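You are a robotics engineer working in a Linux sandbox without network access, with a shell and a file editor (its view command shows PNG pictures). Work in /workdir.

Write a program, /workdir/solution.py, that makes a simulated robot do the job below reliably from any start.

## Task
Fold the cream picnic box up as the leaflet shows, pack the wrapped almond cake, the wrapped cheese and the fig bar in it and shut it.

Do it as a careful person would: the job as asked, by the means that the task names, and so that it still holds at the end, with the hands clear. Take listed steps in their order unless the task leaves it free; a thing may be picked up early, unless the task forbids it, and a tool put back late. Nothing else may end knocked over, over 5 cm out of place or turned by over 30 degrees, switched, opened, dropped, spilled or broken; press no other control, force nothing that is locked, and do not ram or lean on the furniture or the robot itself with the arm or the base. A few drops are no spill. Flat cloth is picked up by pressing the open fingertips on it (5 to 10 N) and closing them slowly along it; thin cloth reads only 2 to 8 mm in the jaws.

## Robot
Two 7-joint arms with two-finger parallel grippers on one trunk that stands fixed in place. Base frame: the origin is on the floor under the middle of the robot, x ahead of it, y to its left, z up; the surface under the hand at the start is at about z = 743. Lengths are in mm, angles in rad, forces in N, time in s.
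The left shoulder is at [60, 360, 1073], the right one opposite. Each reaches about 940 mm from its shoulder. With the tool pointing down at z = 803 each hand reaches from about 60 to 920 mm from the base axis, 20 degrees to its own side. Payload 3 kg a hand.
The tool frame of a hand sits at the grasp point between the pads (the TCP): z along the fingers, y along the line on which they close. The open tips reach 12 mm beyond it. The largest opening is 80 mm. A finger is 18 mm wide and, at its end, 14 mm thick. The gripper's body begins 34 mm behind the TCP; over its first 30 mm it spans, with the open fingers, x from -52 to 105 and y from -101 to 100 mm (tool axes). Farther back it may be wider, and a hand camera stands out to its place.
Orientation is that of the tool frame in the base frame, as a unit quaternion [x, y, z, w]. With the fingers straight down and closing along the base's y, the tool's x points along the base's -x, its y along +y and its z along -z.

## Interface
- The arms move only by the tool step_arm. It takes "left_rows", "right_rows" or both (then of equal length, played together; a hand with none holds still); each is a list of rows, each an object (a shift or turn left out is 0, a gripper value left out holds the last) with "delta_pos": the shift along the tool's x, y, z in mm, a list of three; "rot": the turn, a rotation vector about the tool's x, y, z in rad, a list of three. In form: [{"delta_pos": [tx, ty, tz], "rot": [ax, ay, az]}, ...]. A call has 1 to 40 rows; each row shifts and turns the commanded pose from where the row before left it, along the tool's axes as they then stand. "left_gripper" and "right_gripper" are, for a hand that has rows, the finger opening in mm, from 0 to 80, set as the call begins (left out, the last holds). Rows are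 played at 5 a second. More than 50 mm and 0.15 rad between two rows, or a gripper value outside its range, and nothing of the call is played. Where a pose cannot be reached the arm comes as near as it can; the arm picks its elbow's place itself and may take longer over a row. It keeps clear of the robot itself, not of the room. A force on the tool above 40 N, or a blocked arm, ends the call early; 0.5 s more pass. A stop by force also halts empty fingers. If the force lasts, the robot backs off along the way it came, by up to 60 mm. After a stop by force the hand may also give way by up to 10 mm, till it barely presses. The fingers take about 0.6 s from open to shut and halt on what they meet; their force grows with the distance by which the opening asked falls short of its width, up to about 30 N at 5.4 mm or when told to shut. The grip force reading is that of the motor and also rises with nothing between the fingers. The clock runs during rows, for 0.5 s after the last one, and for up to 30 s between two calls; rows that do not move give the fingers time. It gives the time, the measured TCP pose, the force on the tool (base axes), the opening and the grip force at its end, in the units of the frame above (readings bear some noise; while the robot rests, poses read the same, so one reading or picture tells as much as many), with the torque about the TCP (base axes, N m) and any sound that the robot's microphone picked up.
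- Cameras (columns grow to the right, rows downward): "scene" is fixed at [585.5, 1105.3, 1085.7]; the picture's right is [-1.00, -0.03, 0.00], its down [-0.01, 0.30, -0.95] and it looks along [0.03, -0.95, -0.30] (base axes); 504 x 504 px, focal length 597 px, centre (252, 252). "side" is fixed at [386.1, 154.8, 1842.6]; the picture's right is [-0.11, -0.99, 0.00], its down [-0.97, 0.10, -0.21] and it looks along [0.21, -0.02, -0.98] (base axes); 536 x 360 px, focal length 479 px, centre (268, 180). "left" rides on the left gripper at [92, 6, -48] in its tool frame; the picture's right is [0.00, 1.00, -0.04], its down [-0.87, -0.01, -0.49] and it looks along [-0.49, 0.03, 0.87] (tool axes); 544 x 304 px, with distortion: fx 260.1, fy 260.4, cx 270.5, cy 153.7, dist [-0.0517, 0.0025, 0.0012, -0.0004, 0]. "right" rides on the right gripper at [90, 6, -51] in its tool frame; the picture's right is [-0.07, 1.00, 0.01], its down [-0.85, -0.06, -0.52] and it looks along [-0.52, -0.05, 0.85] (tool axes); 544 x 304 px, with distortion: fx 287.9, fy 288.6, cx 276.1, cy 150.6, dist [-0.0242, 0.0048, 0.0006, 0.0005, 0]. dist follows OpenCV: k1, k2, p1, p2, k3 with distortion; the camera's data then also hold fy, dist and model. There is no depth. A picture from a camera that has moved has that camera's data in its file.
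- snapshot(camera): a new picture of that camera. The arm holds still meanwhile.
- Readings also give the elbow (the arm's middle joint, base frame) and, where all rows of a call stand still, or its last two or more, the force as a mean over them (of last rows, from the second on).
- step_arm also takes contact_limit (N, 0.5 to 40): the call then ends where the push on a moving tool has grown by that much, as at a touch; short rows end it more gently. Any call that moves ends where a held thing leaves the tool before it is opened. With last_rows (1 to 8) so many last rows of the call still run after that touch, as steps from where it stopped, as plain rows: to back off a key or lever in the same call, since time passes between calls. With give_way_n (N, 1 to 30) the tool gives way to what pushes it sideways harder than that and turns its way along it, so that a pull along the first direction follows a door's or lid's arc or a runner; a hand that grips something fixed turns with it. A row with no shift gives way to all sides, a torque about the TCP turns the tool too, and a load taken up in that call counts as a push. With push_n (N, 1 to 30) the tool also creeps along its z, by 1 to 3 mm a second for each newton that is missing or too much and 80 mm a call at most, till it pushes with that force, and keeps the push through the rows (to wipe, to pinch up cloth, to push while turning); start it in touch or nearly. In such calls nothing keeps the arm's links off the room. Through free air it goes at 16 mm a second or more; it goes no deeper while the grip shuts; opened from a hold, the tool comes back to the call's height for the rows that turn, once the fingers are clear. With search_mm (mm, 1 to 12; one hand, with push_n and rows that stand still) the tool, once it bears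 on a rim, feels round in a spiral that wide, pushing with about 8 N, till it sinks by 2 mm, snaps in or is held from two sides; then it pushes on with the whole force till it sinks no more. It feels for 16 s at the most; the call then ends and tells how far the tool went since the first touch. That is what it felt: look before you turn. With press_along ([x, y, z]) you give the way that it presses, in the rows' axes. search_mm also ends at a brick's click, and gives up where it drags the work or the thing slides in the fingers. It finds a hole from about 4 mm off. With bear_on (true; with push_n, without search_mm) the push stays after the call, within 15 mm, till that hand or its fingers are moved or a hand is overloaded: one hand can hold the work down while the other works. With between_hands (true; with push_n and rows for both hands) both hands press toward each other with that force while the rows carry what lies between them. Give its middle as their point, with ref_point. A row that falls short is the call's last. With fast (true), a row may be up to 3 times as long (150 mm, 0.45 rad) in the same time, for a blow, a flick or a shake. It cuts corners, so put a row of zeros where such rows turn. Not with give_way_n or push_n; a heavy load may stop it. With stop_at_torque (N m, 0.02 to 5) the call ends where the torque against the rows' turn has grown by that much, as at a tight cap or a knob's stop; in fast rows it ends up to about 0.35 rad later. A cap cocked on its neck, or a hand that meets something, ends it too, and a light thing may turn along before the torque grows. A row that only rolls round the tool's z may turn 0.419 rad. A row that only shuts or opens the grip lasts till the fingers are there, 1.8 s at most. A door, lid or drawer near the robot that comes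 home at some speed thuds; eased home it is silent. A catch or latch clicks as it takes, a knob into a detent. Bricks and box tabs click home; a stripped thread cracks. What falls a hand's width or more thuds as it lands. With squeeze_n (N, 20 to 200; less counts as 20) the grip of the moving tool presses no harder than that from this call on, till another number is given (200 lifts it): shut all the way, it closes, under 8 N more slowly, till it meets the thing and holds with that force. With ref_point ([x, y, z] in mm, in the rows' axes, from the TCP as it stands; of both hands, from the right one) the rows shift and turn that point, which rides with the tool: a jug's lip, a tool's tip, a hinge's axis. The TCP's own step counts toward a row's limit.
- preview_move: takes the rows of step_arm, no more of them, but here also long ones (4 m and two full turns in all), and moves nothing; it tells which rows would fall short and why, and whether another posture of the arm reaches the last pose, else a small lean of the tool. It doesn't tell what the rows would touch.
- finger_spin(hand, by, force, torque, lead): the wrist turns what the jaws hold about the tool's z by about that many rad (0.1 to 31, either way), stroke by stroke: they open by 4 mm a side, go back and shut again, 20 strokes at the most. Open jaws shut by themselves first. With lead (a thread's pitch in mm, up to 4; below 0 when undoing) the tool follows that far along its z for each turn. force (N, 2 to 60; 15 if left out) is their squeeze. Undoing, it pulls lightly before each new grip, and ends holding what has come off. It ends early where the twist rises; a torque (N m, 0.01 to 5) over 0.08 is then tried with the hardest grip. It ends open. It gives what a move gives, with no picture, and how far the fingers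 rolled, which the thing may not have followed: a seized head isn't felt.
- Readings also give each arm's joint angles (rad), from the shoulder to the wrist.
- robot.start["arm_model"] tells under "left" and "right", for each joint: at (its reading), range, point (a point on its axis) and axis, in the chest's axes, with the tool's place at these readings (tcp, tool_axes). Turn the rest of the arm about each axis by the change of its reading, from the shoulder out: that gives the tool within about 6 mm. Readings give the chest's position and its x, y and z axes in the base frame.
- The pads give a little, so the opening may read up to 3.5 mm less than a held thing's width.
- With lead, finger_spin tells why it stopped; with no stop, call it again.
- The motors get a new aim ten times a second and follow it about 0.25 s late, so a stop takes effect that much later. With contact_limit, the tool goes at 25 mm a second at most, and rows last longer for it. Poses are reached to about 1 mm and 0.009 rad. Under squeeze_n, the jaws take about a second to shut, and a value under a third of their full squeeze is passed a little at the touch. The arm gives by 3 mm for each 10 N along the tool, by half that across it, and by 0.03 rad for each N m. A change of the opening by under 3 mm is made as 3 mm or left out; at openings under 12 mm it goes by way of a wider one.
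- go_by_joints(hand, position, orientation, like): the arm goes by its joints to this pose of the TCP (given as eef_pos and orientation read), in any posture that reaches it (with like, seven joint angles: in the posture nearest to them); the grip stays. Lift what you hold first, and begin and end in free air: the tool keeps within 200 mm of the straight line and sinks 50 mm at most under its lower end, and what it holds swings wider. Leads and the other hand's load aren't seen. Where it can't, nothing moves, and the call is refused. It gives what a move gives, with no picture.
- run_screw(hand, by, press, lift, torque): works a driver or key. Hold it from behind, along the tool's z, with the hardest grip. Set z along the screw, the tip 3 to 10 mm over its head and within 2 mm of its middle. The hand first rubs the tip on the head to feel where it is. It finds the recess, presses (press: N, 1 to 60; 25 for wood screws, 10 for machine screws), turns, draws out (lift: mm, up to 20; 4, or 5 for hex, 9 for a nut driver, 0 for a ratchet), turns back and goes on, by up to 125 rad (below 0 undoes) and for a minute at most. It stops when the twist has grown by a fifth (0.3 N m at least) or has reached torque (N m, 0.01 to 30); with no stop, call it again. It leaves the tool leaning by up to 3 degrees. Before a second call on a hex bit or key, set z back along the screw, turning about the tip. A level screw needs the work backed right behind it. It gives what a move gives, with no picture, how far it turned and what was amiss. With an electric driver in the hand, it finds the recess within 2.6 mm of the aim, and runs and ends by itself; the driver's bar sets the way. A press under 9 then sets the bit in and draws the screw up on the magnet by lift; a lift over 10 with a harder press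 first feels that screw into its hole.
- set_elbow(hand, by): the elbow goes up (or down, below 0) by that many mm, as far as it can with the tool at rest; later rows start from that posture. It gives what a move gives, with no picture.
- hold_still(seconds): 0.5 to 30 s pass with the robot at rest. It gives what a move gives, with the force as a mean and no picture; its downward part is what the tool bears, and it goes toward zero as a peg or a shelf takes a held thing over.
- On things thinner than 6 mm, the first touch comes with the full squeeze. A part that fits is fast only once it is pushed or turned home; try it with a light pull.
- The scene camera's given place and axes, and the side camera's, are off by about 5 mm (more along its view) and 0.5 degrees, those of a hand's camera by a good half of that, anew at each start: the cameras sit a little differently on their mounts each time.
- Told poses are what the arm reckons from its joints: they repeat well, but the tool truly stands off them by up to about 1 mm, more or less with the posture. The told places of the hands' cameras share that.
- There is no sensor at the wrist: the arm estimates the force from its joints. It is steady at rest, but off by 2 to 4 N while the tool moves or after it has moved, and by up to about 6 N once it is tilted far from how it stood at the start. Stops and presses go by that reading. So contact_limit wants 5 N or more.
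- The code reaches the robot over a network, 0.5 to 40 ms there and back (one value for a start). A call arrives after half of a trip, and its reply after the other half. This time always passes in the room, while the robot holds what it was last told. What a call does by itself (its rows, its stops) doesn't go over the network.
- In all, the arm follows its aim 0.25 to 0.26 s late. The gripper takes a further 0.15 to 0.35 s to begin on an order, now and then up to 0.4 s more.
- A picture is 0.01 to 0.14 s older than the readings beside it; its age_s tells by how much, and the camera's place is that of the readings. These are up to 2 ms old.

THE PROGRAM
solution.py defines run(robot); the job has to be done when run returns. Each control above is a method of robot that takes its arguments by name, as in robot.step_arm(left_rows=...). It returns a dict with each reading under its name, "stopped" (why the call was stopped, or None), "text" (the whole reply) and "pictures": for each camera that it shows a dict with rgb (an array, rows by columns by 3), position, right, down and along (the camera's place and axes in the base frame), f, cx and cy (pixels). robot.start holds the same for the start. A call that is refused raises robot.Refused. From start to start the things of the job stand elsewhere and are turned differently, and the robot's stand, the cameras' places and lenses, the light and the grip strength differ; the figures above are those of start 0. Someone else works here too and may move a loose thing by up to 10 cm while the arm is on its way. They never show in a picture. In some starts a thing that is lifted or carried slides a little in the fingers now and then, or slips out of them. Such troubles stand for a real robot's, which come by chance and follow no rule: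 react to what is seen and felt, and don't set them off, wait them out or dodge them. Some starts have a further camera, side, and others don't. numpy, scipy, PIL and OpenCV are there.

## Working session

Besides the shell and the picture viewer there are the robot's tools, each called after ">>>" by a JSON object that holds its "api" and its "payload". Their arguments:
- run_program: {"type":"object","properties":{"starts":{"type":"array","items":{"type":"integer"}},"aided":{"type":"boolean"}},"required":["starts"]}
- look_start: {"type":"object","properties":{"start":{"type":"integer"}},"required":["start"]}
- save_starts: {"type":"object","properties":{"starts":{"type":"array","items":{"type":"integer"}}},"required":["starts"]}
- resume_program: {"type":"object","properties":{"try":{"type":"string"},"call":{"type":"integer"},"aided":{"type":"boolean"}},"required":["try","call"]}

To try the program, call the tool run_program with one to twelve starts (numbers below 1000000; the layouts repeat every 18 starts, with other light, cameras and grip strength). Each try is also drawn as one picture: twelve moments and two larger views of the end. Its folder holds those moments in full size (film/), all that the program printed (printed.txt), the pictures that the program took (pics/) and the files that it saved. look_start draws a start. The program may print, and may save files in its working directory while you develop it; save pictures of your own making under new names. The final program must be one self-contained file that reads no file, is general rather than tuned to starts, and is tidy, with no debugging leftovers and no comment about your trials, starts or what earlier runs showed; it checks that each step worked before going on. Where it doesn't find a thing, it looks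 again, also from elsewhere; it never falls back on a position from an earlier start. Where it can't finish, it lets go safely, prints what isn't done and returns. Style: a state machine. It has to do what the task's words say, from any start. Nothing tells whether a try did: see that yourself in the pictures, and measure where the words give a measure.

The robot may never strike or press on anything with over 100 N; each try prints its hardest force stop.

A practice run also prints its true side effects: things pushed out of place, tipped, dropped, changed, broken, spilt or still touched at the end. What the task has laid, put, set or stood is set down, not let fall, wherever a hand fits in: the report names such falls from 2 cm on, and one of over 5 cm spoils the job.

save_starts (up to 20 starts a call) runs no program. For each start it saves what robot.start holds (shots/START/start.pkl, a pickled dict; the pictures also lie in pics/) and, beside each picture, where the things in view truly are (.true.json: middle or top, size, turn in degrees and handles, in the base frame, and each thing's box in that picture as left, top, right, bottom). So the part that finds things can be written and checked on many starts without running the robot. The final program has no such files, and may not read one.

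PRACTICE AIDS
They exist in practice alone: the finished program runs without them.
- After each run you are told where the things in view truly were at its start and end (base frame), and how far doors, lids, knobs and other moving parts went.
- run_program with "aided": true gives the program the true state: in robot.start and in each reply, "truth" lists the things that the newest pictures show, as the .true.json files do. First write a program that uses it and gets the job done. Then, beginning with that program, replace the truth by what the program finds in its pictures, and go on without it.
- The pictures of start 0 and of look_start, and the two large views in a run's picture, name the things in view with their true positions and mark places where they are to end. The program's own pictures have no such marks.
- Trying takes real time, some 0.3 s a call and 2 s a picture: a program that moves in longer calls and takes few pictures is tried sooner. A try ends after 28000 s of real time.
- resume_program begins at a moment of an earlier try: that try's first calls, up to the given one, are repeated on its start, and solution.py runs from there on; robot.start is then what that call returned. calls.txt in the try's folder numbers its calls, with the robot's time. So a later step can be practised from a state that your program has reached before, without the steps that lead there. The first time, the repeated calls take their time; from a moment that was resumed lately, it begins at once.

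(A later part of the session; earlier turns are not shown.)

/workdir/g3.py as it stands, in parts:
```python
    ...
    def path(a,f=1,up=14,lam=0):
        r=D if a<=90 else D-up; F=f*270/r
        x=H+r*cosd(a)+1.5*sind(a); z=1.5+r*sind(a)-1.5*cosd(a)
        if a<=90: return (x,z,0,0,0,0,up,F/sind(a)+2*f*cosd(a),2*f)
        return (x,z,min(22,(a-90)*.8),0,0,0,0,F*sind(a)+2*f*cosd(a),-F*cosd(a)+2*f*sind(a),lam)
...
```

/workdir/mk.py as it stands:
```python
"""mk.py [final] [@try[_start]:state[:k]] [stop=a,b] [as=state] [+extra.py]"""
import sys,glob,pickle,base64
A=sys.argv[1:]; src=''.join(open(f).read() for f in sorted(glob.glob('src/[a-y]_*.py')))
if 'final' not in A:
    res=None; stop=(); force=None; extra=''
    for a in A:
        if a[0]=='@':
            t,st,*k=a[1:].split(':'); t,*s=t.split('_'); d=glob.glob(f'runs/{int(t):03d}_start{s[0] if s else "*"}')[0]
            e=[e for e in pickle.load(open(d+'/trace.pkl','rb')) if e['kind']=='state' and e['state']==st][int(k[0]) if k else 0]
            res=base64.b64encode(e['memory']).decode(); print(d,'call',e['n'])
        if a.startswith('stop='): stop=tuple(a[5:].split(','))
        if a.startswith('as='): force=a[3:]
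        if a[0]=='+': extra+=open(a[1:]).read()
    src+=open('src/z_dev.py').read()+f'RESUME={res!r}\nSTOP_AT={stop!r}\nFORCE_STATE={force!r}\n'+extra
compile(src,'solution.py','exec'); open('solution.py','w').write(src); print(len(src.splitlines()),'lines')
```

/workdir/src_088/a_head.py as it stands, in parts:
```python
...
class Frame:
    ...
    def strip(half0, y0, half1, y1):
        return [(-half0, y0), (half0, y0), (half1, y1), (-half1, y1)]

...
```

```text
truly, parts that move: cream picnic box left side turns from 90 (shut) to 0 (open) degrees: 0 at the start, 0 to 133.2 on the way, 89.3 at the end; cream picnic box left front ear turns from 90 (shut) to 0 (open) degrees: -0 at the start, -0.2 to 126.5 on the way, 89.6 at the end; cream picnic box front wall turns from 90 (shut) to 0 (open) degrees: -0 at the start, -0.6 to 90.5 on the way, 89.5 at the end; cream picnic box left back ear turns from 90 (shut) to 0 (open) degrees: 0 at the start, 0 to 159.5 on the way, 89.6 at the end; cream picnic box wall top turns from 90 (shut) to 0 (open) degrees: -0 at the start, -0 to 97.6 on the way, 80.8 at the end; cream picnic box back wall turns from 90 (shut) to 0 (open) degrees: -0 at the start, -1 to 90.5 on the way, 87.6 at the end; cream picnic box inner wall turns from 90 (shut) to 0 (open) degrees: 0 at the start, 0 to 109.8 on the way, 98.3 at the end; cream picnic box right side turns from 90 (shut) to 0 (open) degrees: 0 at the start, 0 to 134.3 on the way, 89.3 at the end

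start 27010: the program ran to its end; ended at 956 s after 650 calls; force stops 0; side effects: none; picture: runs/089_start27010/film.png
truly, at the start (base frame, mm): cream picnic box middle [609.0, 181.0, 740.0], turned 21.0 degrees; wrapped almond cake middle [656.0, -187.0, 760.0], turned -118.0 degrees; cream picnic box inside top [608.0, 182.0, 741.0], turned 21.0 degrees; wrapped cheese middle [735.0, -225.0, 759.0], turned 151.0 degrees; fig bar middle [791.0, -267.0, 758.0], turned -125.0 degrees; cream picnic box left side middle [495.0, 138.0, 740.0], turned to 0.0 degrees (shut 90.0, open 0.0); cream picnic box left back ear middle [450.0, 256.0, 740.0], turned to 0.0 degrees (shut 90.0, open 0.0); picnic serving board middle [724.0, -228.0, 744.0], turned 70.0 degrees; cream picnic box left front ear middle [540.0, 18.0, 740.0], turned to -0.0 degrees (shut 90.0, open 0.0); cream picnic box back wall middle [564.0, 300.0, 740.0], turned to -0.0 degrees (shut 90.0, open 0.0); cream picnic box front wall middle [654.0, 62.0, 740.0], turned to -0.0 degrees (shut 90.0, open 0.0); cream picnic box wall top middle [664.0, 35.0, 740.0], turned to -0.0 degrees (shut 90.0, open 0.0); cream picnic box inner wall middle [674.0, 8.0, 740.0], turned to 0.0 degrees (shut 90.0, open 0.0); cream picnic box right side middle [723.0, 224.0, 740.0], turned to 0.0 degrees (shut 90.0, open 0.0); cream picnic box left lid wing middle [415.0, 378.0, 740.0], turned to 0.0 degrees (shut 90.0, open 0.0); cream picnic box right back ear middle [678.0, 342.0, 740.0], turned to 0.0 degrees (shut 90.0, open 0.0)
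truly, at the end (base frame, mm): cream picnic box middle [580.0, 146.0, 740.0], turned 33.0 degrees; wrapped almond cake middle [534.0, 154.0, 752.0], turned -56.0 degrees; cream picnic box inside top [579.0, 148.0, 741.0], turned 33.0 degrees; wrapped cheese middle [596.0, 193.0, 751.0], turned -57.0 degrees; fig bar middle [626.0, 118.0, 750.0], turned -147.0 degrees; cream picnic box wall top middle [633.0, 64.0, 792.0], turned to 78.6 degrees (shut 90.0, open 0.0); cream picnic box back wall middle [523.0, 232.0, 766.0], turned to 87.6 degrees (shut 90.0, open 0.0); cream picnic box left back ear middle [469.0, 191.0, 766.0], turned to 89.7 degrees (shut 90.0, open 0.0); cream picnic box front wall middle [635.0, 61.0, 766.0], turned to 89.6 degrees (shut 90.0, open 0.0); cream picnic box inner wall middle [631.0, 67.0, 767.0], turned to 100.4 degrees (shut 90.0, open 0.0); cream picnic box lid flap middle [629.0, 71.0, 769.0], turned to 86.9 degrees (shut 90.0, open 0.0); cream picnic box right back ear middle [583.0, 266.0, 766.0], turned to 89.6 degrees (shut 90.0, open 0.0); cream picnic box left front ear middle [577.0, 27.0, 766.0], turned to 89.6 degrees (shut 90.0, open 0.0); cream picnic box right front ear middle [690.0, 101.0, 766.0], turned to 89.6 degrees (shut 90.0, open 0.0); cream picnic box lid middle [576.0, 152.0, 790.0], turned to 92.8 degrees (shut 90.0, open 0.0); cream picnic box left lid wing middle [500.0, 99.0, 770.0], turned to 89.5 degrees (shut 90.0, open 0.0)
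truly, parts that move: cream picnic box left side turns from 90 (shut) to 0 (open) degrees: 0 at the start, 0 to 133.5 on the way, 89.3 at the end; cream picnic box left back ear turns from 90 (shut) to 0 (open) degrees: 0 at the start, 0 to 158.9 on the way, 89.7 at the end; cream picnic box left front ear turns from 90 (shut) to 0 (open) degrees: -0 at the start, -0.2 to 130.5 on the way, 89.6 at the end; cream picnic box back wall turns from 90 (shut) to 0 (open) degrees: -0 at the start, -1.3 to 90.5 on the way, 87.6 at the end; cream picnic box front wall turns from 90 (shut) to 0 (open) degrees: -0 at the start, -0 to 90.7 on the way, 89.6 at the end; cream picnic box wall top turns from 90 (shut) to 0 (open) degrees: -0 at the start, -0 to 97.6 on the way, 78.6 at the end; cream picnic box inner wall turns from 90 (shut) to 0 (open) degrees: 0 at the start, 0 to 114.1 on the way, 100.4 at the end; cream picnic box right side turns from 90 (shut) to 0 (open) degrees: 0 at the start, 0 to 133.6 on the way, 89.3 at the end
The fig bar has slipped.
```

```bash
cd /workdir
for r in 27005 27007 27010; do ls runs/089_start$r/pics | grep png | sed 's/.png//' | awk -F_ '$1>250' | tr '\n' ' ' | sed 's/_right/r/g; s/_left/l/g; s/_scene/s/g'; echo; echo; done; cat src/c_food.py | sed -n 1,30p
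```

```text
251l 253r 254s 258r 261r 264r 267r 271r 274r 277r 358r 360s 362r 368r 372r 375r 378r 381r 385r 388r 391r 394r 397r 485r 488s 490r 496r 499r 502r 505r 508r 511r 514r 517r 521r 612r 614s 616r 622r 626r 629r 632r 635r 638r 641r 644r 647r 650r 713r 715s 717r 723r 726l 728r 729s 733s 736s 760l 762r 763s 

251r 252s 256r 259r 262r 266r 270r 273r 341r 343s 345r 351r 355r 358r 361r 364r 368r 371r 437r 439s 441r 447r 451r 454r 457r 460r 463r 466r 535r 537s 539r 545r 548r 551r 554r 557r 560r 628r 630s 632r 638r 642l 644r 645s 649s 652s 676l 678r 679s 

254l 256r 257s 261r 264r 267r 270r 273r 277r 333r 335s 337r 343r 347r 350r 353r 357r 361r 364r 443r 445s 447r 453r 457r 460r 463r 466r 469r 472r 554r 556s 558r 564r 567r 570r 573r 576r 579r 647r 649s 651r 657r 660l 662r 663s 667s 670s 693l 695r 696s 



# ---------------------------------------------------------------- the foods

FIG_BAR, CAKE, CHEESE = "fig bar", "almond cake", "cheese"
USUAL_SIZE = {FIG_BAR: (101, 32.5, 17), CAKE: (86, 50.5, 20.5), CHEESE: (68, 42, 18)}
LEAST_GRIP = {FIG_BAR: 0.5, CAKE: 0.9, CHEESE: 1.0}
BOARD = 10                                  # the serving board's thickness
GRIP_HEIGHT = 7                             # of the fingertips over a food's underside


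def card_cast(views, frame):
    """The colour cast of the camera that took these views of the flat blank."""
    pixels = np.vstack([view.rgb[view.cover(BOX, frame, {}) > 0] for view in views])
    colour = np.median(pixels, 0) / (1, 0.92, 0.78)
    return colour / colour.mean()


def wrapper_likeness(name, view, casts):
    """From 0 to 1: how much each pixel's colour is that of the food's purple, orange or yellow wrapper."""
    red, green, blue = np.moveaxis(cv2.blur(view.rgb, (3, 3)) / casts[view.camera] + 6, -1, 0)
    if name == FIG_BAR:
        return np.interp(np.log(np.minimum(red, blue) / green), (0.04, 0.16), (0, 1))
    hue = (green - blue) / np.maximum(red - blue, 1)
    band = (0.15, 0.3, 0.57, 0.66) if name == CAKE else (0.58, 0.68, 1.1, 1.3)
    return np.interp(np.log(red / blue), (0.45, 0.8), (0, 1)) * np.interp(hue, band, (0, 1, 1, 0))


def spot_food(name, views, casts, table, witnesses=1):
    """The frame of the patch that looks most like the food when seen from above, and a score up to 1.
```

```bash
cd /workdir && python3 - <<'EOF'
from PIL import Image
import numpy as np
rows=[]
for r,ks in (("27005",(485,490,508)),("27007",(535,539,548)),("27010",(554,558,567))):
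    rows.append(np.hstack([np.array(Image.open(f"runs/089_start{r}/pics/{k}_right.png").convert("RGB").resize((408,228))) for k in ks]))
Image.fromarray(np.vstack(rows)).save("v/slips089.png")
EOF
```

```text
(no output)
```

View /workdir/v/slips089.png

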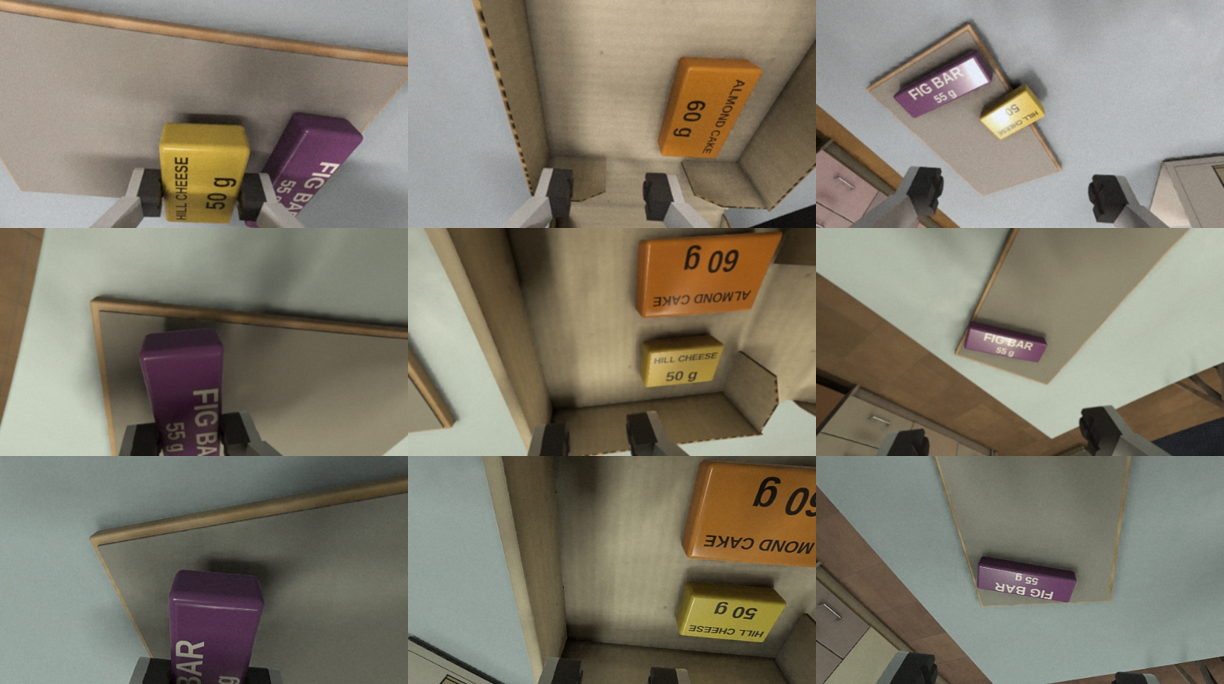

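```bash
cd /workdir && python3 - <<'EOF'
import glob,os
for r,k in (("27005",485),("27007",535),("27010",554)):
    names=[os.path.basename(p) for p in sorted(glob.glob(f"runs/089_start{r}/pics/*.png")) if not os.path.basename(p).startswith("000")]
    snaps=[l for l in open(f"runs/089_start{r}/calls.txt") if "snapshot" in l]
    i=names.index(f"{k}_right.png"); print(r,len(names),len(snaps),snaps[i].strip(),'|',snaps[i+1].strip())
EOF
cat > solution.py <<'EOF'
import numpy as np
def run(robot):
    def state(tag):
        r = [robot.hold_still(seconds=0.5) for _ in range(8)]
        print(tag, "z", r[-1]["right_eef_pos"][2], "gap", np.mean([x["right_finger_gap"] for x in r]).round(2), "force", [x["right_gripper_force"] for x in r], "thud" in str([x["text"] for x in r]))
        robot.snapshot(camera="right")
    state("held")
    state("held")
    for i in range(3):
        r = robot.step_arm(right_rows=[{"delta_pos": [0, 0, -15]}])
        print("thud" in r["text"], r["stopped"])
        state("lifted")
EOF
```

```text
27005 102 102 445 705.3 s snapshot | 447 712.2 s snapshot
27007 92 92 495 770.6 s snapshot | 497 775.4 s snapshot
27010 92 92 511 770.4 s snapshot | 513 776.1 s snapshot
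```

>>> {"api": "resume_program", "payload": {"try": "089_start27010", "call": 511}}

```text
start 27010: the program ran to its end; ended at 813 s after 48 calls; force stops 0; side effects: fig bar was let fall 4 cm into its place; picture: runs/090_start27010/film.png
truly, at the start (base frame, mm): cream picnic box middle [609.0, 181.0, 740.0], turned 21.0 degrees; wrapped almond cake middle [656.0, -187.0, 760.0], turned -118.0 degrees; cream picnic box inside top [608.0, 182.0, 741.0], turned 21.0 degrees; wrapped cheese middle [735.0, -225.0, 759.0], turned 151.0 degrees; fig bar middle [791.0, -267.0, 758.0], turned -125.0 degrees; cream picnic box left side middle [495.0, 138.0, 740.0], turned to 0.0 degrees (shut 90.0, open 0.0); cream picnic box left back ear middle [450.0, 256.0, 740.0], turned to 0.0 degrees (shut 90.0, open 0.0); picnic serving board middle [724.0, -228.0, 744.0], turned 70.0 degrees; cream picnic box left front ear middle [540.0, 18.0, 740.0], turned to -0.0 degrees (shut 90.0, open 0.0); cream picnic box back wall middle [564.0, 300.0, 740.0], turned to -0.0 degrees (shut 90.0, open 0.0); cream picnic box front wall middle [654.0, 62.0, 740.0], turned to -0.0 degrees (shut 90.0, open 0.0); cream picnic box wall top middle [664.0, 35.0, 740.0], turned to -0.0 degrees (shut 90.0, open 0.0); cream picnic box inner wall middle [674.0, 8.0, 740.0], turned to 0.0 degrees (shut 90.0, open 0.0); cream picnic box right side middle [723.0, 224.0, 740.0], turned to 0.0 degrees (shut 90.0, open 0.0); cream picnic box left lid wing middle [415.0, 378.0, 740.0], turned to 0.0 degrees (shut 90.0, open 0.0); cream picnic box right back ear middle [678.0, 342.0, 740.0], turned to 0.0 degrees (shut 90.0, open 0.0)
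truly, at the end (base frame, mm): cream picnic box middle [580.0, 148.0, 740.0], turned 33.0 degrees; wrapped almond cake middle [534.0, 156.0, 752.0], turned -56.0 degrees; cream picnic box inside top [579.0, 149.0, 741.0], turned 33.0 degrees; wrapped cheese middle [595.0, 195.0, 751.0], turned -57.0 degrees; fig bar middle [792.0, -268.0, 758.0], turned -125.0 degrees; picnic serving board middle [724.0, -228.0, 744.0], turned 70.0 degrees; cream picnic box lid flap middle [399.0, 425.0, 856.0], turned to 54.2 degrees (shut 90.0, open 0.0); cream picnic box right lid wing middle [529.0, 393.0, 818.0], turned to 90.7 degrees (shut 90.0, open 0.0); cream picnic box lid middle [450.0, 347.0, 798.0], turned to -1.9 degrees (shut 90.0, open 0.0); cream picnic box left lid wing middle [375.0, 293.0, 818.0], turned to 90.1 degrees (shut 90.0, open 0.0); cream picnic box right back ear middle [584.0, 266.0, 766.0], turned to 94.0 degrees (shut 90.0, open 0.0); cream picnic box back wall middle [511.0, 252.0, 751.0], turned to 24.4 degrees (shut 90.0, open 0.0); showerhead work board middle [824.0, -76.0, 539.0], turned -94.0 degrees; cream picnic box wall top middle [633.0, 65.0, 792.0], turned to 78.6 degrees (shut 90.0, open 0.0); cream picnic box front wall middle [635.0, 63.0, 766.0], turned to 89.6 degrees (shut 90.0, open 0.0); cream picnic box left front ear middle [577.0, 28.0, 766.0], turned to 89.6 degrees (shut 90.0, open 0.0)
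truly, parts that move: cream picnic box left side turns from 90 (shut) to 0 (open) degrees: 0 at the start, 0 to 133.5 on the way, 88.7 at the end; cream picnic box left back ear turns from 90 (shut) to 0 (open) degrees: 0 at the start, 0 to 158.9 on the way, 90.7 at the end; cream picnic box left front ear turns from 90 (shut) to 0 (open) degrees: -0 at the start, -0.2 to 130.5 on the way, 89.6 at the end; cream picnic box back wall turns from 90 (shut) to 0 (open) degrees: -0 at the start, -1.3 to 27.4 on the way, 24.4 at the end; cream picnic box front wall turns from 90 (shut) to 0 (open) degrees: -0 at the start, -0 to 90.7 on the way, 89.6 at the end; cream picnic box wall top turns from 90 (shut) to 0 (open) degrees: -0 at the start, -0 to 97.6 on the way, 78.6 at the end; cream picnic box inner wall turns from 90 (shut) to 0 (open) degrees: 0 at the start, 0 to 114.1 on the way, 100.5 at the end; cream picnic box right side turns from 90 (shut) to 0 (open) degrees: 0 at the start, 0 to 133.6 on the way, 89.1 at the end
held z 787.2 gap 30.4 force [2.3, 1.7, 2.3, 2.5, 2.3, 2.0, 2.5, 2.2] False
held z 787.3 gap 30.4 force [2.2, 2.7, 2.5, 2.4, 2.2, 1.6, 2.0, 1.9] False
False None
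lifted z 802.4 gap 30.4 force [1.9, 2.7, 1.6, 2.3, 1.7, 2.7, 2.0, 2.6] False
False None
lifted z 817.4 gap 30.0 force [0.1, 0.2, 0.2, 0.0, 0.0, 0.1, 0.0, 0.1] False
False None
lifted z 832.2 gap 30.0 force [0.1, 0.0, 0.1, 0.1, 0.1, 0.1, 0.0, 0.0] False
```

```bash
cd /workdir && python3 mk.py final && cmp solution.py final_089.py && echo same
```

```text
1497 lines
same
```

>>> {"api": "run_program", "payload": {"starts": [27011,27012,27013,27014,27015,27016,27017,36001,36002,36004,36006,36010]}}

```text
start 27011: the program ran to its end; ended at 1009 s after 696 calls; force stops 0; side effects: none; picture: runs/091_start27011/film.png
truly, at the start (base frame, mm): cream picnic box middle [653.0, 129.0, 746.0], turned -4.0 degrees; wrapped almond cake middle [628.0, -187.0, 766.0], turned 3.0 degrees; cream picnic box inside top [653.0, 130.0, 748.0], turned -4.0 degrees; wrapped cheese middle [541.0, -159.0, 765.0], turned 78.0 degrees; fig bar middle [461.0, -142.0, 764.0], turned 71.0 degrees; picnic serving board middle [565.0, -167.0, 750.0], turned -103.0 degrees; cream picnic box left back ear middle [539.0, 263.0, 746.0], turned to 0.0 degrees (shut 90.0, open 0.0); cream picnic box left side middle [531.0, 136.0, 746.0], turned to 0.0 degrees (shut 90.0, open 0.0); cream picnic box back wall middle [661.0, 256.0, 746.0], turned to -0.0 degrees (shut 90.0, open 0.0); cream picnic box left lid wing middle [557.0, 388.0, 746.0], turned to 0.0 degrees (shut 90.0, open 0.0); cream picnic box inner wall middle [641.0, -56.0, 746.0], turned to 0.0 degrees (shut 90.0, open 0.0); cream picnic box lid middle [669.0, 377.0, 746.0], turned to 0.0 degrees (shut 90.0, open 0.0); cream picnic box left front ear middle [523.0, 9.0, 746.0], turned to -0.0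 degrees (shut 90.0, open 0.0); cream picnic box front wall middle [645.0, 2.0, 746.0], turned to -0.0 degrees (shut 90.0, open 0.0); cream picnic box right back ear middle [783.0, 248.0, 746.0], turned to 0.0 degrees (shut 90.0, open 0.0); cream picnic box wall top middle [643.0, -27.0, 746.0], turned to -0.0 degrees (shut 90.0, open 0.0)
truly, at the end (base frame, mm): cream picnic box middle [576.0, 143.0, 746.0], turned 33.0 degrees; wrapped almond cake middle [531.0, 150.0, 758.0], turned 123.0 degrees; cream picnic box inside top [575.0, 145.0, 748.0], turned 33.0 degrees; wrapped cheese middle [592.0, 189.0, 757.0], turned 123.0 degrees; fig bar middle [619.0, 112.0, 756.0], turned 33.0 degrees; cream picnic box wall top middle [629.0, 60.0, 798.0], turned to 78.4 degrees (shut 90.0, open 0.0); cream picnic box front wall middle [631.0, 58.0, 772.0], turned to 89.6 degrees (shut 90.0, open 0.0); cream picnic box inner wall middle [627.0, 64.0, 773.0], turned to 100.6 degrees (shut 90.0, open 0.0); cream picnic box lid flap middle [625.0, 67.0, 774.0], turned to 86.6 degrees (shut 90.0, open 0.0); cream picnic box left front ear middle [572.0, 24.0, 772.0], turned to 89.6 degrees (shut 90.0, open 0.0); cream picnic box back wall middle [521.0, 230.0, 772.0], turned to 87.6 degrees (shut 90.0, open 0.0); cream picnic box right back ear middle [580.0, 263.0, 772.0], turned to 89.5 degrees (shut 90.0, open 0.0); cream picnic box right front ear middle [686.0, 97.0, 772.0], turned to 89.6 degrees (shut 90.0, open 0.0); cream picnic box left back ear middle [466.0, 189.0, 772.0], turned to 89.7 degrees (shut 90.0, open 0.0); cream picnic box lid middle [572.0, 149.0, 796.0], turned to 93.2 degrees (shut 90.0, open 0.0); picnic serving board middle [565.0, -167.0, 750.0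], turned -103.0 degrees
truly, parts that move: cream picnic box left back ear turns from 90 (shut) to 0 (open) degrees: 0 at the start, 0 to 161.7 on the way, 89.7 at the end; cream picnic box left side turns from 90 (shut) to 0 (open) degrees: 0 at the start, 0 to 132.6 on the way, 89.4 at the end; cream picnic box back wall turns from 90 (shut) to 0 (open) degrees: -0 at the start, -0.9 to 90.6 on the way, 87.6 at the end; cream picnic box left lid wing turns from 90 (shut) to 0 (open) degrees: 0 at the start, 0 to 157 on the way, 90.3 at the end; cream picnic box inner wall turns from 90 (shut) to 0 (open) degrees: 0 at the start, 0 to 119.8 on the way, 100.6 at the end; cream picnic box lid turns from 90 (shut) to 0 (open) degrees: 0 at the start, -5.2 to 93.2 on the way, 93.2 at the end; cream picnic box left front ear turns from 90 (shut) to 0 (open) degrees: -0 at the start, -0.2 to 126.7 on the way, 89.6 at the end; cream picnic box front wall turns from 90 (shut) to 0 (open) degrees: -0 at the start, -0 to 90.7 on the way, 89.6 at the end
The cheese has slipped.
The fig bar has slipped.

start 27012: the program ran to its end; ended at 835 s after 531 calls; force stops 0; side effects: none; picture: runs/091_start27012/film.png
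truly, at the start (base frame, mm): cream picnic box middle [651.0, 251.0, 745.0], turned 10.0 degrees; wrapped almond cake middle [603.0, -173.0, 765.0], turned -34.0 degrees; cream picnic box inside top [651.0, 253.0, 747.0], turned 10.0 degrees; wrapped cheese middle [654.0, -97.0, 763.0], turned -88.0 degrees; fig bar middle [735.0, -69.0, 764.0], turned 129.0 degrees; cream picnic box left side middle [531.0, 231.0, 745.0], turned to 0.0 degrees (shut 90.0, open 0.0); picnic serving board middle [671.0, -119.0, 749.0], turned 133.0 degrees; cream picnic box left back ear middle [510.0, 356.0, 745.0], turned to 0.0 degrees (shut 90.0, open 0.0); cream picnic box left front ear middle [552.0, 105.0, 745.0], turned to -0.0 degrees (shut 90.0, open 0.0); cream picnic box back wall middle [630.0, 377.0, 745.0], turned to -0.0 degrees (shut 90.0, open 0.0); cream picnic box front wall middle [672.0, 126.0, 745.0], turned to -0.0 degrees (shut 90.0, open 0.0); cream picnic box wall top middle [677.0, 97.0, 745.0], turned to -0.0 degrees (shut 90.0, open 0.0); cream picnic box left lid wing middle [498.0, 482.0, 745.0], turned to 0.0 degrees (shut 90.0, open 0.0); cream picnic box inner wall middle [682.0, 69.0, 745.0], turned to 0.0 degrees (shut 90.0, open 0.0); cream picnic box lid middle [610.0, 497.0, 745.0], turned to 0.0 degrees (shut 90.0, open 0.0); cream picnic box right side middle [772.0, 272.0, 745.0], turned to 0.0 degrees (shut 90.0, open 0.0)
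truly, at the end (base frame, mm): cream picnic box middle [579.0, 147.0, 745.0], turned 32.0 degrees; wrapped almond cake middle [533.0, 154.0, 757.0], turned 122.0 degrees; cream picnic box inside top [578.0, 148.0, 747.0], turned 32.0 degrees; wrapped cheese middle [595.0, 192.0, 755.0], turned -58.0 degrees; fig bar middle [623.0, 116.0, 756.0], turned -148.0 degrees; cream picnic box wall top middle [631.0, 63.0, 797.0], turned to 78.4 degrees (shut 90.0, open 0.0); cream picnic box front wall middle [632.0, 60.0, 771.0], turned to 89.6 degrees (shut 90.0, open 0.0); cream picnic box inner wall middle [629.0, 66.0, 772.0], turned to 100.6 degrees (shut 90.0, open 0.0); cream picnic box lid flap middle [626.0, 70.0, 772.0], turned to 86.6 degrees (shut 90.0, open 0.0); cream picnic box back wall middle [525.0, 234.0, 771.0], turned to 87.6 degrees (shut 90.0, open 0.0); cream picnic box left back ear middle [469.0, 195.0, 771.0], turned to 89.8 degrees (shut 90.0, open 0.0); cream picnic box right front ear middle [688.0, 98.0, 771.0], turned to 89.6 degrees (shut 90.0, open 0.0); cream picnic box left front ear middle [573.0, 27.0, 771.0], turned to 89.6 degrees (shut 90.0, open 0.0); cream picnic box right back ear middle [585.0, 266.0, 771.0], turned to 89.8 degrees (shut 90.0, open 0.0); picnic serving board middle [671.0, -119.0, 749.0], turned 133.0 degrees; cream picnic box lid middle [575.0, 153.0, 795.0], turned to 93.2 degrees (shut 90.0, open 0.0)
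truly, parts that move: cream picnic box left side turns from 90 (shut) to 0 (open) degrees: 0 at the start, 0 to 134.1 on the way, 89.4 at the end; cream picnic box left back ear turns from 90 (shut) to 0 (open) degrees: 0 at the start, 0 to 159.3 on the way, 89.8 at the end; cream picnic box left front ear turns from 90 (shut) to 0 (open) degrees: -0 at the start, -0.3 to 129.4 on the way, 89.6 at the end; cream picnic box back wall turns from 90 (shut) to 0 (open) degrees: -0 at the start, -1 to 90.5 on the way, 87.6 at the end; cream picnic box front wall turns from 90 (shut) to 0 (open) degrees: -0 at the start, -0 to 90.9 on the way, 89.6 at the end; cream picnic box wall top turns from 90 (shut) to 0 (open) degrees: -0 at the start, -0 to 96.8 on the way, 78.4 at the end; cream picnic box left lid wing turns from 90 (shut) to 0 (open) degrees: 0 at the start, -0.1 to 156.5 on the way, 90.1 at the end; cream picnic box inner wall turns from 90 (shut) to 0 (open) degrees: 0 at the start, 0 to 116.6 on the way, 100.6 at the end

start 27013: the program ran to its end; ended at 863 s after 543 calls; force stops 0; side effects: none; picture: runs/091_start27013/film.png
truly, at the start (base frame, mm): cream picnic box middle [675.0, 242.0, 738.0], turned 18.0 degrees; wrapped almond cake middle [669.0, -98.0, 759.0], turned -37.0 degrees; cream picnic box inside top [675.0, 244.0, 740.0], turned 18.0 degrees; wrapped cheese middle [644.0, -168.0, 757.0], turned 147.0 degrees; fig bar middle [592.0, -244.0, 757.0], turned -28.0 degrees; cream picnic box left side middle [559.0, 205.0, 738.0], turned to 0.0 degrees (shut 90.0, open 0.0); picnic serving board middle [650.0, -179.0, 743.0], turned -32.0 degrees; cream picnic box left back ear middle [521.0, 326.0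, 738.0], turned to 0.0 degrees (shut 90.0, open 0.0); cream picnic box back wall middle [637.0, 364.0, 738.0], turned to -0.0 degrees (shut 90.0, open 0.0); cream picnic box left front ear middle [597.0, 84.0, 738.0], turned to -0.0 degrees (shut 90.0, open 0.0); cream picnic box front wall middle [714.0, 121.0, 738.0], turned to -0.0 degrees (shut 90.0, open 0.0); cream picnic box left lid wing middle [492.0, 450.0, 738.0], turned to 0.0 degrees (shut 90.0, open 0.0); cream picnic box wall top middle [722.0, 93.0, 738.0], turned to -0.0 degrees (shut 90.0, open 0.0); cream picnic box right side middle [792.0, 279.0, 738.0], turned to 0.0 degrees (shut 90.0, open 0.0); cream picnic box lid middle [600.0, 480.0, 738.0], turned to 0.0 degrees (shut 90.0, open 0.0); cream picnic box inner wall middle [731.0, 66.0, 738.0], turned to 0.0 degrees (shut 90.0, open 0.0)
truly, at the end (base frame, mm): cream picnic box middle [576.0, 147.0, 738.0], turned 32.0 degrees; wrapped almond cake middle [530.0, 155.0, 750.0], turned 122.0 degrees; cream picnic box inside top [575.0, 149.0, 740.0], turned 32.0 degrees; wrapped cheese middle [592.0, 193.0, 749.0], turned -58.0 degrees; fig bar middle [621.0, 117.0, 748.0], turned 32.0 degrees; cream picnic box wall top middle [629.0, 64.0, 790.0], turned to 78.8 degrees (shut 90.0, open 0.0); cream picnic box front wall middle [631.0, 61.0, 764.0], turned to 89.6 degrees (shut 90.0, open 0.0); cream picnic box back wall middle [521.0, 234.0, 764.0], turned to 87.6 degrees (shut 90.0, open 0.0); cream picnic box inner wall middle [627.0, 67.0, 766.0], turned to 100.2 degrees (shut 90.0, open 0.0); cream picnic box lid flap middle [624.0, 71.0, 766.0], turned to 86.7 degrees (shut 90.0, open 0.0); cream picnic box right front ear middle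 [686.0, 100.0, 764.0], turned to 89.6 degrees (shut 90.0, open 0.0); cream picnic box right back ear middle [581.0, 267.0, 764.0], turned to 89.7 degrees (shut 90.0, open 0.0); cream picnic box left front ear middle [572.0, 28.0, 764.0], turned to 89.6 degrees (shut 90.0, open 0.0); cream picnic box left back ear middle [466.0, 194.0, 764.0], turned to 89.7 degrees (shut 90.0, open 0.0); cream picnic box lid middle [572.0, 153.0, 788.0], turned to 93.1 degrees (shut 90.0, open 0.0); picnic serving board middle [650.0, -179.0, 743.0], turned -32.0 degrees
truly, parts that move: cream picnic box left side turns from 90 (shut) to 0 (open) degrees: 0 at the start, 0 to 134.4 on the way, 89.4 at the end; cream picnic box left back ear turns from 90 (shut) to 0 (open) degrees: 0 at the start, -0.2 to 160.3 on the way, 89.7 at the end; cream picnic box back wall turns from 90 (shut) to 0 (open) degrees: -0 at the start, -1.2 to 90.5 on the way, 87.6 at the end; cream picnic box left front ear turns from 90 (shut) to 0 (open) degrees: -0 at the start, -0.3 to 128.1 on the way, 89.6 at the end; cream picnic box front wall turns from 90 (shut) to 0 (open) degrees: -0 at the start, -0 to 91.3 on the way, 89.6 at the end; cream picnic box left lid wing turns from 90 (shut) to 0 (open) degrees: 0 at the start, 0 to 155.5 on the way, 89.6 at the end; cream picnic box wall top turns from 90 (shut) to 0 (open) degrees: -0 at the start, -0 to 98 on the way, 78.8 at the end; cream picnic box right side turns from 90 (shut) to 0 (open) degrees: 0 at the start, 0 to 132.7 on the way, 89.4 at the end

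start 27014: the program ran to its end; ended at 800 s after 500 calls; force stops 0; side effects: none; picture: runs/091_start27014/film.png
truly, at the start (base frame, mm): cream picnic box middle [536.0, 297.0, 741.0], turned 13.0 degrees; wrapped almond cake middle [739.0, -172.0, 761.0], turned -89.0 degrees; cream picnic box inside top [536.0, 299.0, 742.0], turned 13.0 degrees; wrapped cheese middle [652.0, -138.0, 760.0], turned -37.0 degrees; fig bar middle [570.0, -145.0, 758.0], turned -53.0 degrees; picnic serving board middle [644.0, -157.0, 745.0], turned -92.0 degrees; cream picnic box right side middle [655.0, 325.0, 741.0], turned to 0.0 degrees (shut 90.0, open 0.0); cream picnic box right back ear middle [626.0, 448.0, 741.0], turned to 0.0 degrees (shut 90.0, open 0.0); cream picnic box right front ear middle [684.0, 201.0, 741.0], turned to -0.0 degrees (shut 90.0, open 0.0); picnic box leaflet middle [856.0, 258.0, 872.0], turned -96.0 degrees; cream picnic box back wall middle [507.0, 421.0, 741.0], turned to -0.0 degrees (shut 90.0, open 0.0); cream picnic box front wall middle [565.0, 173.0, 741.0], turned to -0.0 degrees (shut 90.0, open 0.0); cream picnic box wall top middle [571.0, 145.0, 741.0], turned to -0.0 degrees (shut 90.0, open 0.0); cream picnic box left side middle [417.0, 270.0, 741.0], turned to 0.0 degrees (shut 90.0, open 0.0); cream picnic box inner wall middle [578.0, 118.0, 741.0], turned to 0.0 degrees (shut 90.0, open 0.0); cream picnic box left back ear middle [388.0, 393.0, 741.0], turned to 0.0 degrees (shut 90.0, open 0.0)
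truly, at the end (base frame, mm): cream picnic box middle [584.0, 138.0, 741.0], turned 33.0 degrees; wrapped almond cake middle [540.0, 145.0, 753.0], turned -57.0 degrees; wrapped cheese middle [599.0, 185.0, 752.0], turned 123.0 degrees; fig bar middle [629.0, 109.0, 750.0], turned 33.0 degrees; cream picnic box wall top middle [638.0, 55.0, 793.0], turned to 79.9 degrees (shut 90.0, open 0.0); cream picnic box front wall middle [640.0, 53.0, 767.0], turned to 89.5 degrees (shut 90.0, open 0.0); cream picnic box inner wall middle [636.0, 59.0, 768.0], turned to 99.2 degrees (shut 90.0, open 0.0); cream picnic box lid flap middle [634.0, 62.0, 769.0], turned to 86.9 degrees (shut 90.0, open 0.0); cream picnic box back wall middle [528.0, 224.0, 767.0], turned to 87.6 degrees (shut 90.0, open 0.0); cream picnic box left front ear middle [581.0, 19.0, 767.0], turned to 89.6 degrees (shut 90.0, open 0.0); cream picnic box left back ear middle [474.0, 183.0, 767.0], turned to 89.7 degrees (shut 90.0, open 0.0); cream picnic box right back ear middle [588.0, 258.0, 767.0], turned to 89.7 degrees (shut 90.0, open 0.0); cream picnic box lid middle [581.0, 144.0, 791.0], turned to 92.9 degrees (shut 90.0, open 0.0); picnic serving board middle [644.0, -157.0, 745.0], turned -92.0 degrees; cream picnic box right lid wing middle [659.0, 191.0, 771.0], turned to 90.7 degrees (shut 90.0, open 0.0); cream picnic box right side middle [666.0, 191.0, 767.0], turned to 89.3 degrees (shut 90.0, open 0.0)
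truly, parts that move: cream picnic box right side turns from 90 (shut) to 0 (open) degrees: 0 at the start, 0 to 134.8 on the way, 89.3 at the end; cream picnic box right back ear turns from 90 (shut) to 0 (open) degrees: 0 at the start, -0.7 to 162.3 on the way, 89.7 at the end; cream picnic box right front ear turns from 90 (shut) to 0 (open) degrees: -0 at the start, -0.8 to 129.9 on the way, 89.6 at the end; cream picnic box back wall turns from 90 (shut) to 0 (open) degrees: -0 at the start, -1.3 to 90.5 on the way, 87.6 at the end; cream picnic box front wall turns from 90 (shut) to 0 (open) degrees: -0 at the start, -0.1 to 90.7 on the way, 89.5 at the end; cream picnic box wall top turns from 90 (shut) to 0 (open) degrees: -0 at the start, -0 to 97.9 on the way, 79.9 at the end; cream picnic box left side turns from 90 (shut) to 0 (open) degrees: 0 at the start, 0 to 133.3 on the way, 89.3 at the end; cream picnic box inner wall turns from 90 (shut) to 0 (open) degrees: 0 at the start, 0 to 110.5 on the way, 99.2 at the end

start 27015: the program ran to its end; ended at 994 s after 664 calls; force stops 0; side effects: none; picture: runs/091_start27015/film.png
truly, at the start (base frame, mm): cream picnic box middle [526.0, 209.0, 742.0], turned 16.0 degrees; wrapped almond cake middle [539.0, -115.0, 761.0], turned -19.0 degrees; cream picnic box inside top [525.0, 210.0, 743.0], turned 16.0 degrees; wrapped cheese middle [628.0, -108.0, 759.0], turned 72.0 degrees; fig bar middle [705.0, -109.0, 759.0], turned 117.0 degrees; cream picnic box back wall middle [491.0, 331.0, 742.0], turned to -0.0 degrees (shut 90.0, open 0.0); cream picnic box left back ear middle [373.0, 297.0, 742.0], turned to 0.0 degrees (shut 90.0, open 0.0); cream picnic box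 right back ear middle [608.0, 364.0, 742.0], turned to 0.0 degrees (shut 90.0, open 0.0); cream picnic box left side middle [408.0, 175.0, 742.0], turned to 0.0 degrees (shut 90.0, open 0.0); cream picnic box lid middle [457.0, 448.0, 742.0], turned to 0.0 degrees (shut 90.0, open 0.0); cream picnic box right side middle [643.0, 242.0, 742.0], turned to 0.0 degrees (shut 90.0, open 0.0); picnic serving board middle [625.0, -125.0, 745.0], turned 83.0 degrees; cream picnic box left lid wing middle [348.0, 420.0, 742.0], turned to 0.0 degrees (shut 90.0, open 0.0); cream picnic box right lid wing middle [564.0, 483.0, 742.0], turned to 0.0 degrees (shut 90.0, open 0.0); cream picnic box front wall middle [561.0, 86.0, 742.0], turned to -0.0 degrees (shut 90.0, open 0.0); cream picnic box left front ear middle [444.0, 52.0, 742.0], turned to -0.0 degrees (shut 90.0, open 0.0)
truly, at the end (base frame, mm): cream picnic box middle [577.0, 145.0, 742.0], turned 32.0 degrees; wrapped almond cake middle [532.0, 153.0, 754.0], turned 123.0 degrees; cream picnic box inside top [577.0, 147.0, 743.0], turned 32.0 degrees; wrapped cheese middle [593.0, 192.0, 752.0], turned 122.0 degrees; fig bar middle [622.0, 116.0, 751.0], turned 32.0 degrees; cream picnic box wall top middle [630.0, 62.0, 793.0], turned to 80.4 degrees (shut 90.0, open 0.0); cream picnic box front wall middle [632.0, 59.0, 767.0], turned to 89.5 degrees (shut 90.0, open 0.0); cream picnic box inner wall middle [628.0, 65.0, 769.0], turned to 98.7 degrees (shut 90.0, open 0.0); cream picnic box lid flap middle [626.0, 69.0, 769.0], turned to 86.5 degrees (shut 90.0, open 0.0); cream picnic box right front ear middle [687.0, 98.0, 767.0], turned to 89.6 degrees (shut 90.0, open 0.0); cream picnic box back wall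 middle [522.0, 232.0, 767.0], turned to 87.6 degrees (shut 90.0, open 0.0); cream picnic box right back ear middle [582.0, 265.0, 767.0], turned to 89.7 degrees (shut 90.0, open 0.0); cream picnic box left front ear middle [573.0, 26.0, 767.0], turned to 89.6 degrees (shut 90.0, open 0.0); cream picnic box left back ear middle [467.0, 192.0, 767.0], turned to 89.7 degrees (shut 90.0, open 0.0); picnic serving board middle [625.0, -125.0, 745.0], turned 83.0 degrees; cream picnic box lid middle [574.0, 151.0, 791.0], turned to 93.3 degrees (shut 90.0, open 0.0)
truly, parts that move: cream picnic box back wall turns from 90 (shut) to 0 (open) degrees: -0 at the start, -1.1 to 90.5 on the way, 87.6 at the end; cream picnic box left back ear turns from 90 (shut) to 0 (open) degrees: 0 at the start, 0 to 159.2 on the way, 89.7 at the end; cream picnic box right back ear turns from 90 (shut) to 0 (open) degrees: 0 at the start, -0.2 to 162.9 on the way, 89.7 at the end; cream picnic box left side turns from 90 (shut) to 0 (open) degrees: 0 at the start, 0 to 132.8 on the way, 89.4 at the end; cream picnic box lid turns from 90 (shut) to 0 (open) degrees: 0 at the start, -4.7 to 93.3 on the way, 93.3 at the end; cream picnic box right side turns from 90 (shut) to 0 (open) degrees: 0 at the start, 0 to 134.4 on the way, 89.4 at the end; cream picnic box left lid wing turns from 90 (shut) to 0 (open) degrees: 0 at the start, 0 to 154.1 on the way, 88.9 at the end; cream picnic box right lid wing turns from 90 (shut) to 0 (open) degrees: 0 at the start, 0 to 157.1 on the way, 90.2 at the end
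The almond cake has slipped.
The cheese has been moved.

start 27016: the program ran to its end; ended at 893 s after 582 calls; force stops 0; side effects: none; picture: runs/091_start27016/film.png
truly, at the start (base frame, mm): cream picnic box middle [630.0, 238.0, 744.0], turned -27.0 degrees; wrapped almond cake middle [569.0, -249.0, 764.0], turned -129.0 degrees; cream picnic box inside top [630.0, 240.0, 745.0], turned -27.0 degrees; wrapped cheese middle [597.0, -168.0, 762.0], turned -15.0 degrees; fig bar middle [611.0, -111.0, 762.0], turned 174.0 degrees; cream picnic box left side middle [520.0, 293.0, 744.0], turned to 0.0 degrees (shut 90.0, open 0.0); cream picnic box front wall middle [573.0, 124.0, 744.0], turned to -0.0 degrees (shut 90.0, open 0.0); cream picnic box left front ear middle [464.0, 179.0, 744.0], turned to -0.0 degrees (shut 90.0, open 0.0); cream picnic box wall top middle [560.0, 98.0, 744.0], turned to -0.0 degrees (shut 90.0, open 0.0); cream picnic box back wall middle [687.0, 352.0, 744.0], turned to -0.0 degrees (shut 90.0, open 0.0); cream picnic box right side middle [739.0, 183.0, 744.0], turned to 0.0 degrees (shut 90.0, open 0.0); cream picnic box inner wall middle [547.0, 73.0, 744.0], turned to 0.0 degrees (shut 90.0, open 0.0); cream picnic box left back ear middle [577.0, 406.0, 744.0], turned to 0.0 degrees (shut 90.0, open 0.0); cream picnic box right front ear middle [682.0, 69.0, 744.0], turned to -0.0 degrees (shut 90.0, open 0.0); picnic serving board middle [597.0, -168.0, 748.0], turned 165.0 degrees; cream picnic box right back ear middle [795.0, 297.0, 744.0], turned to 0.0 degrees (shut 90.0, open 0.0)
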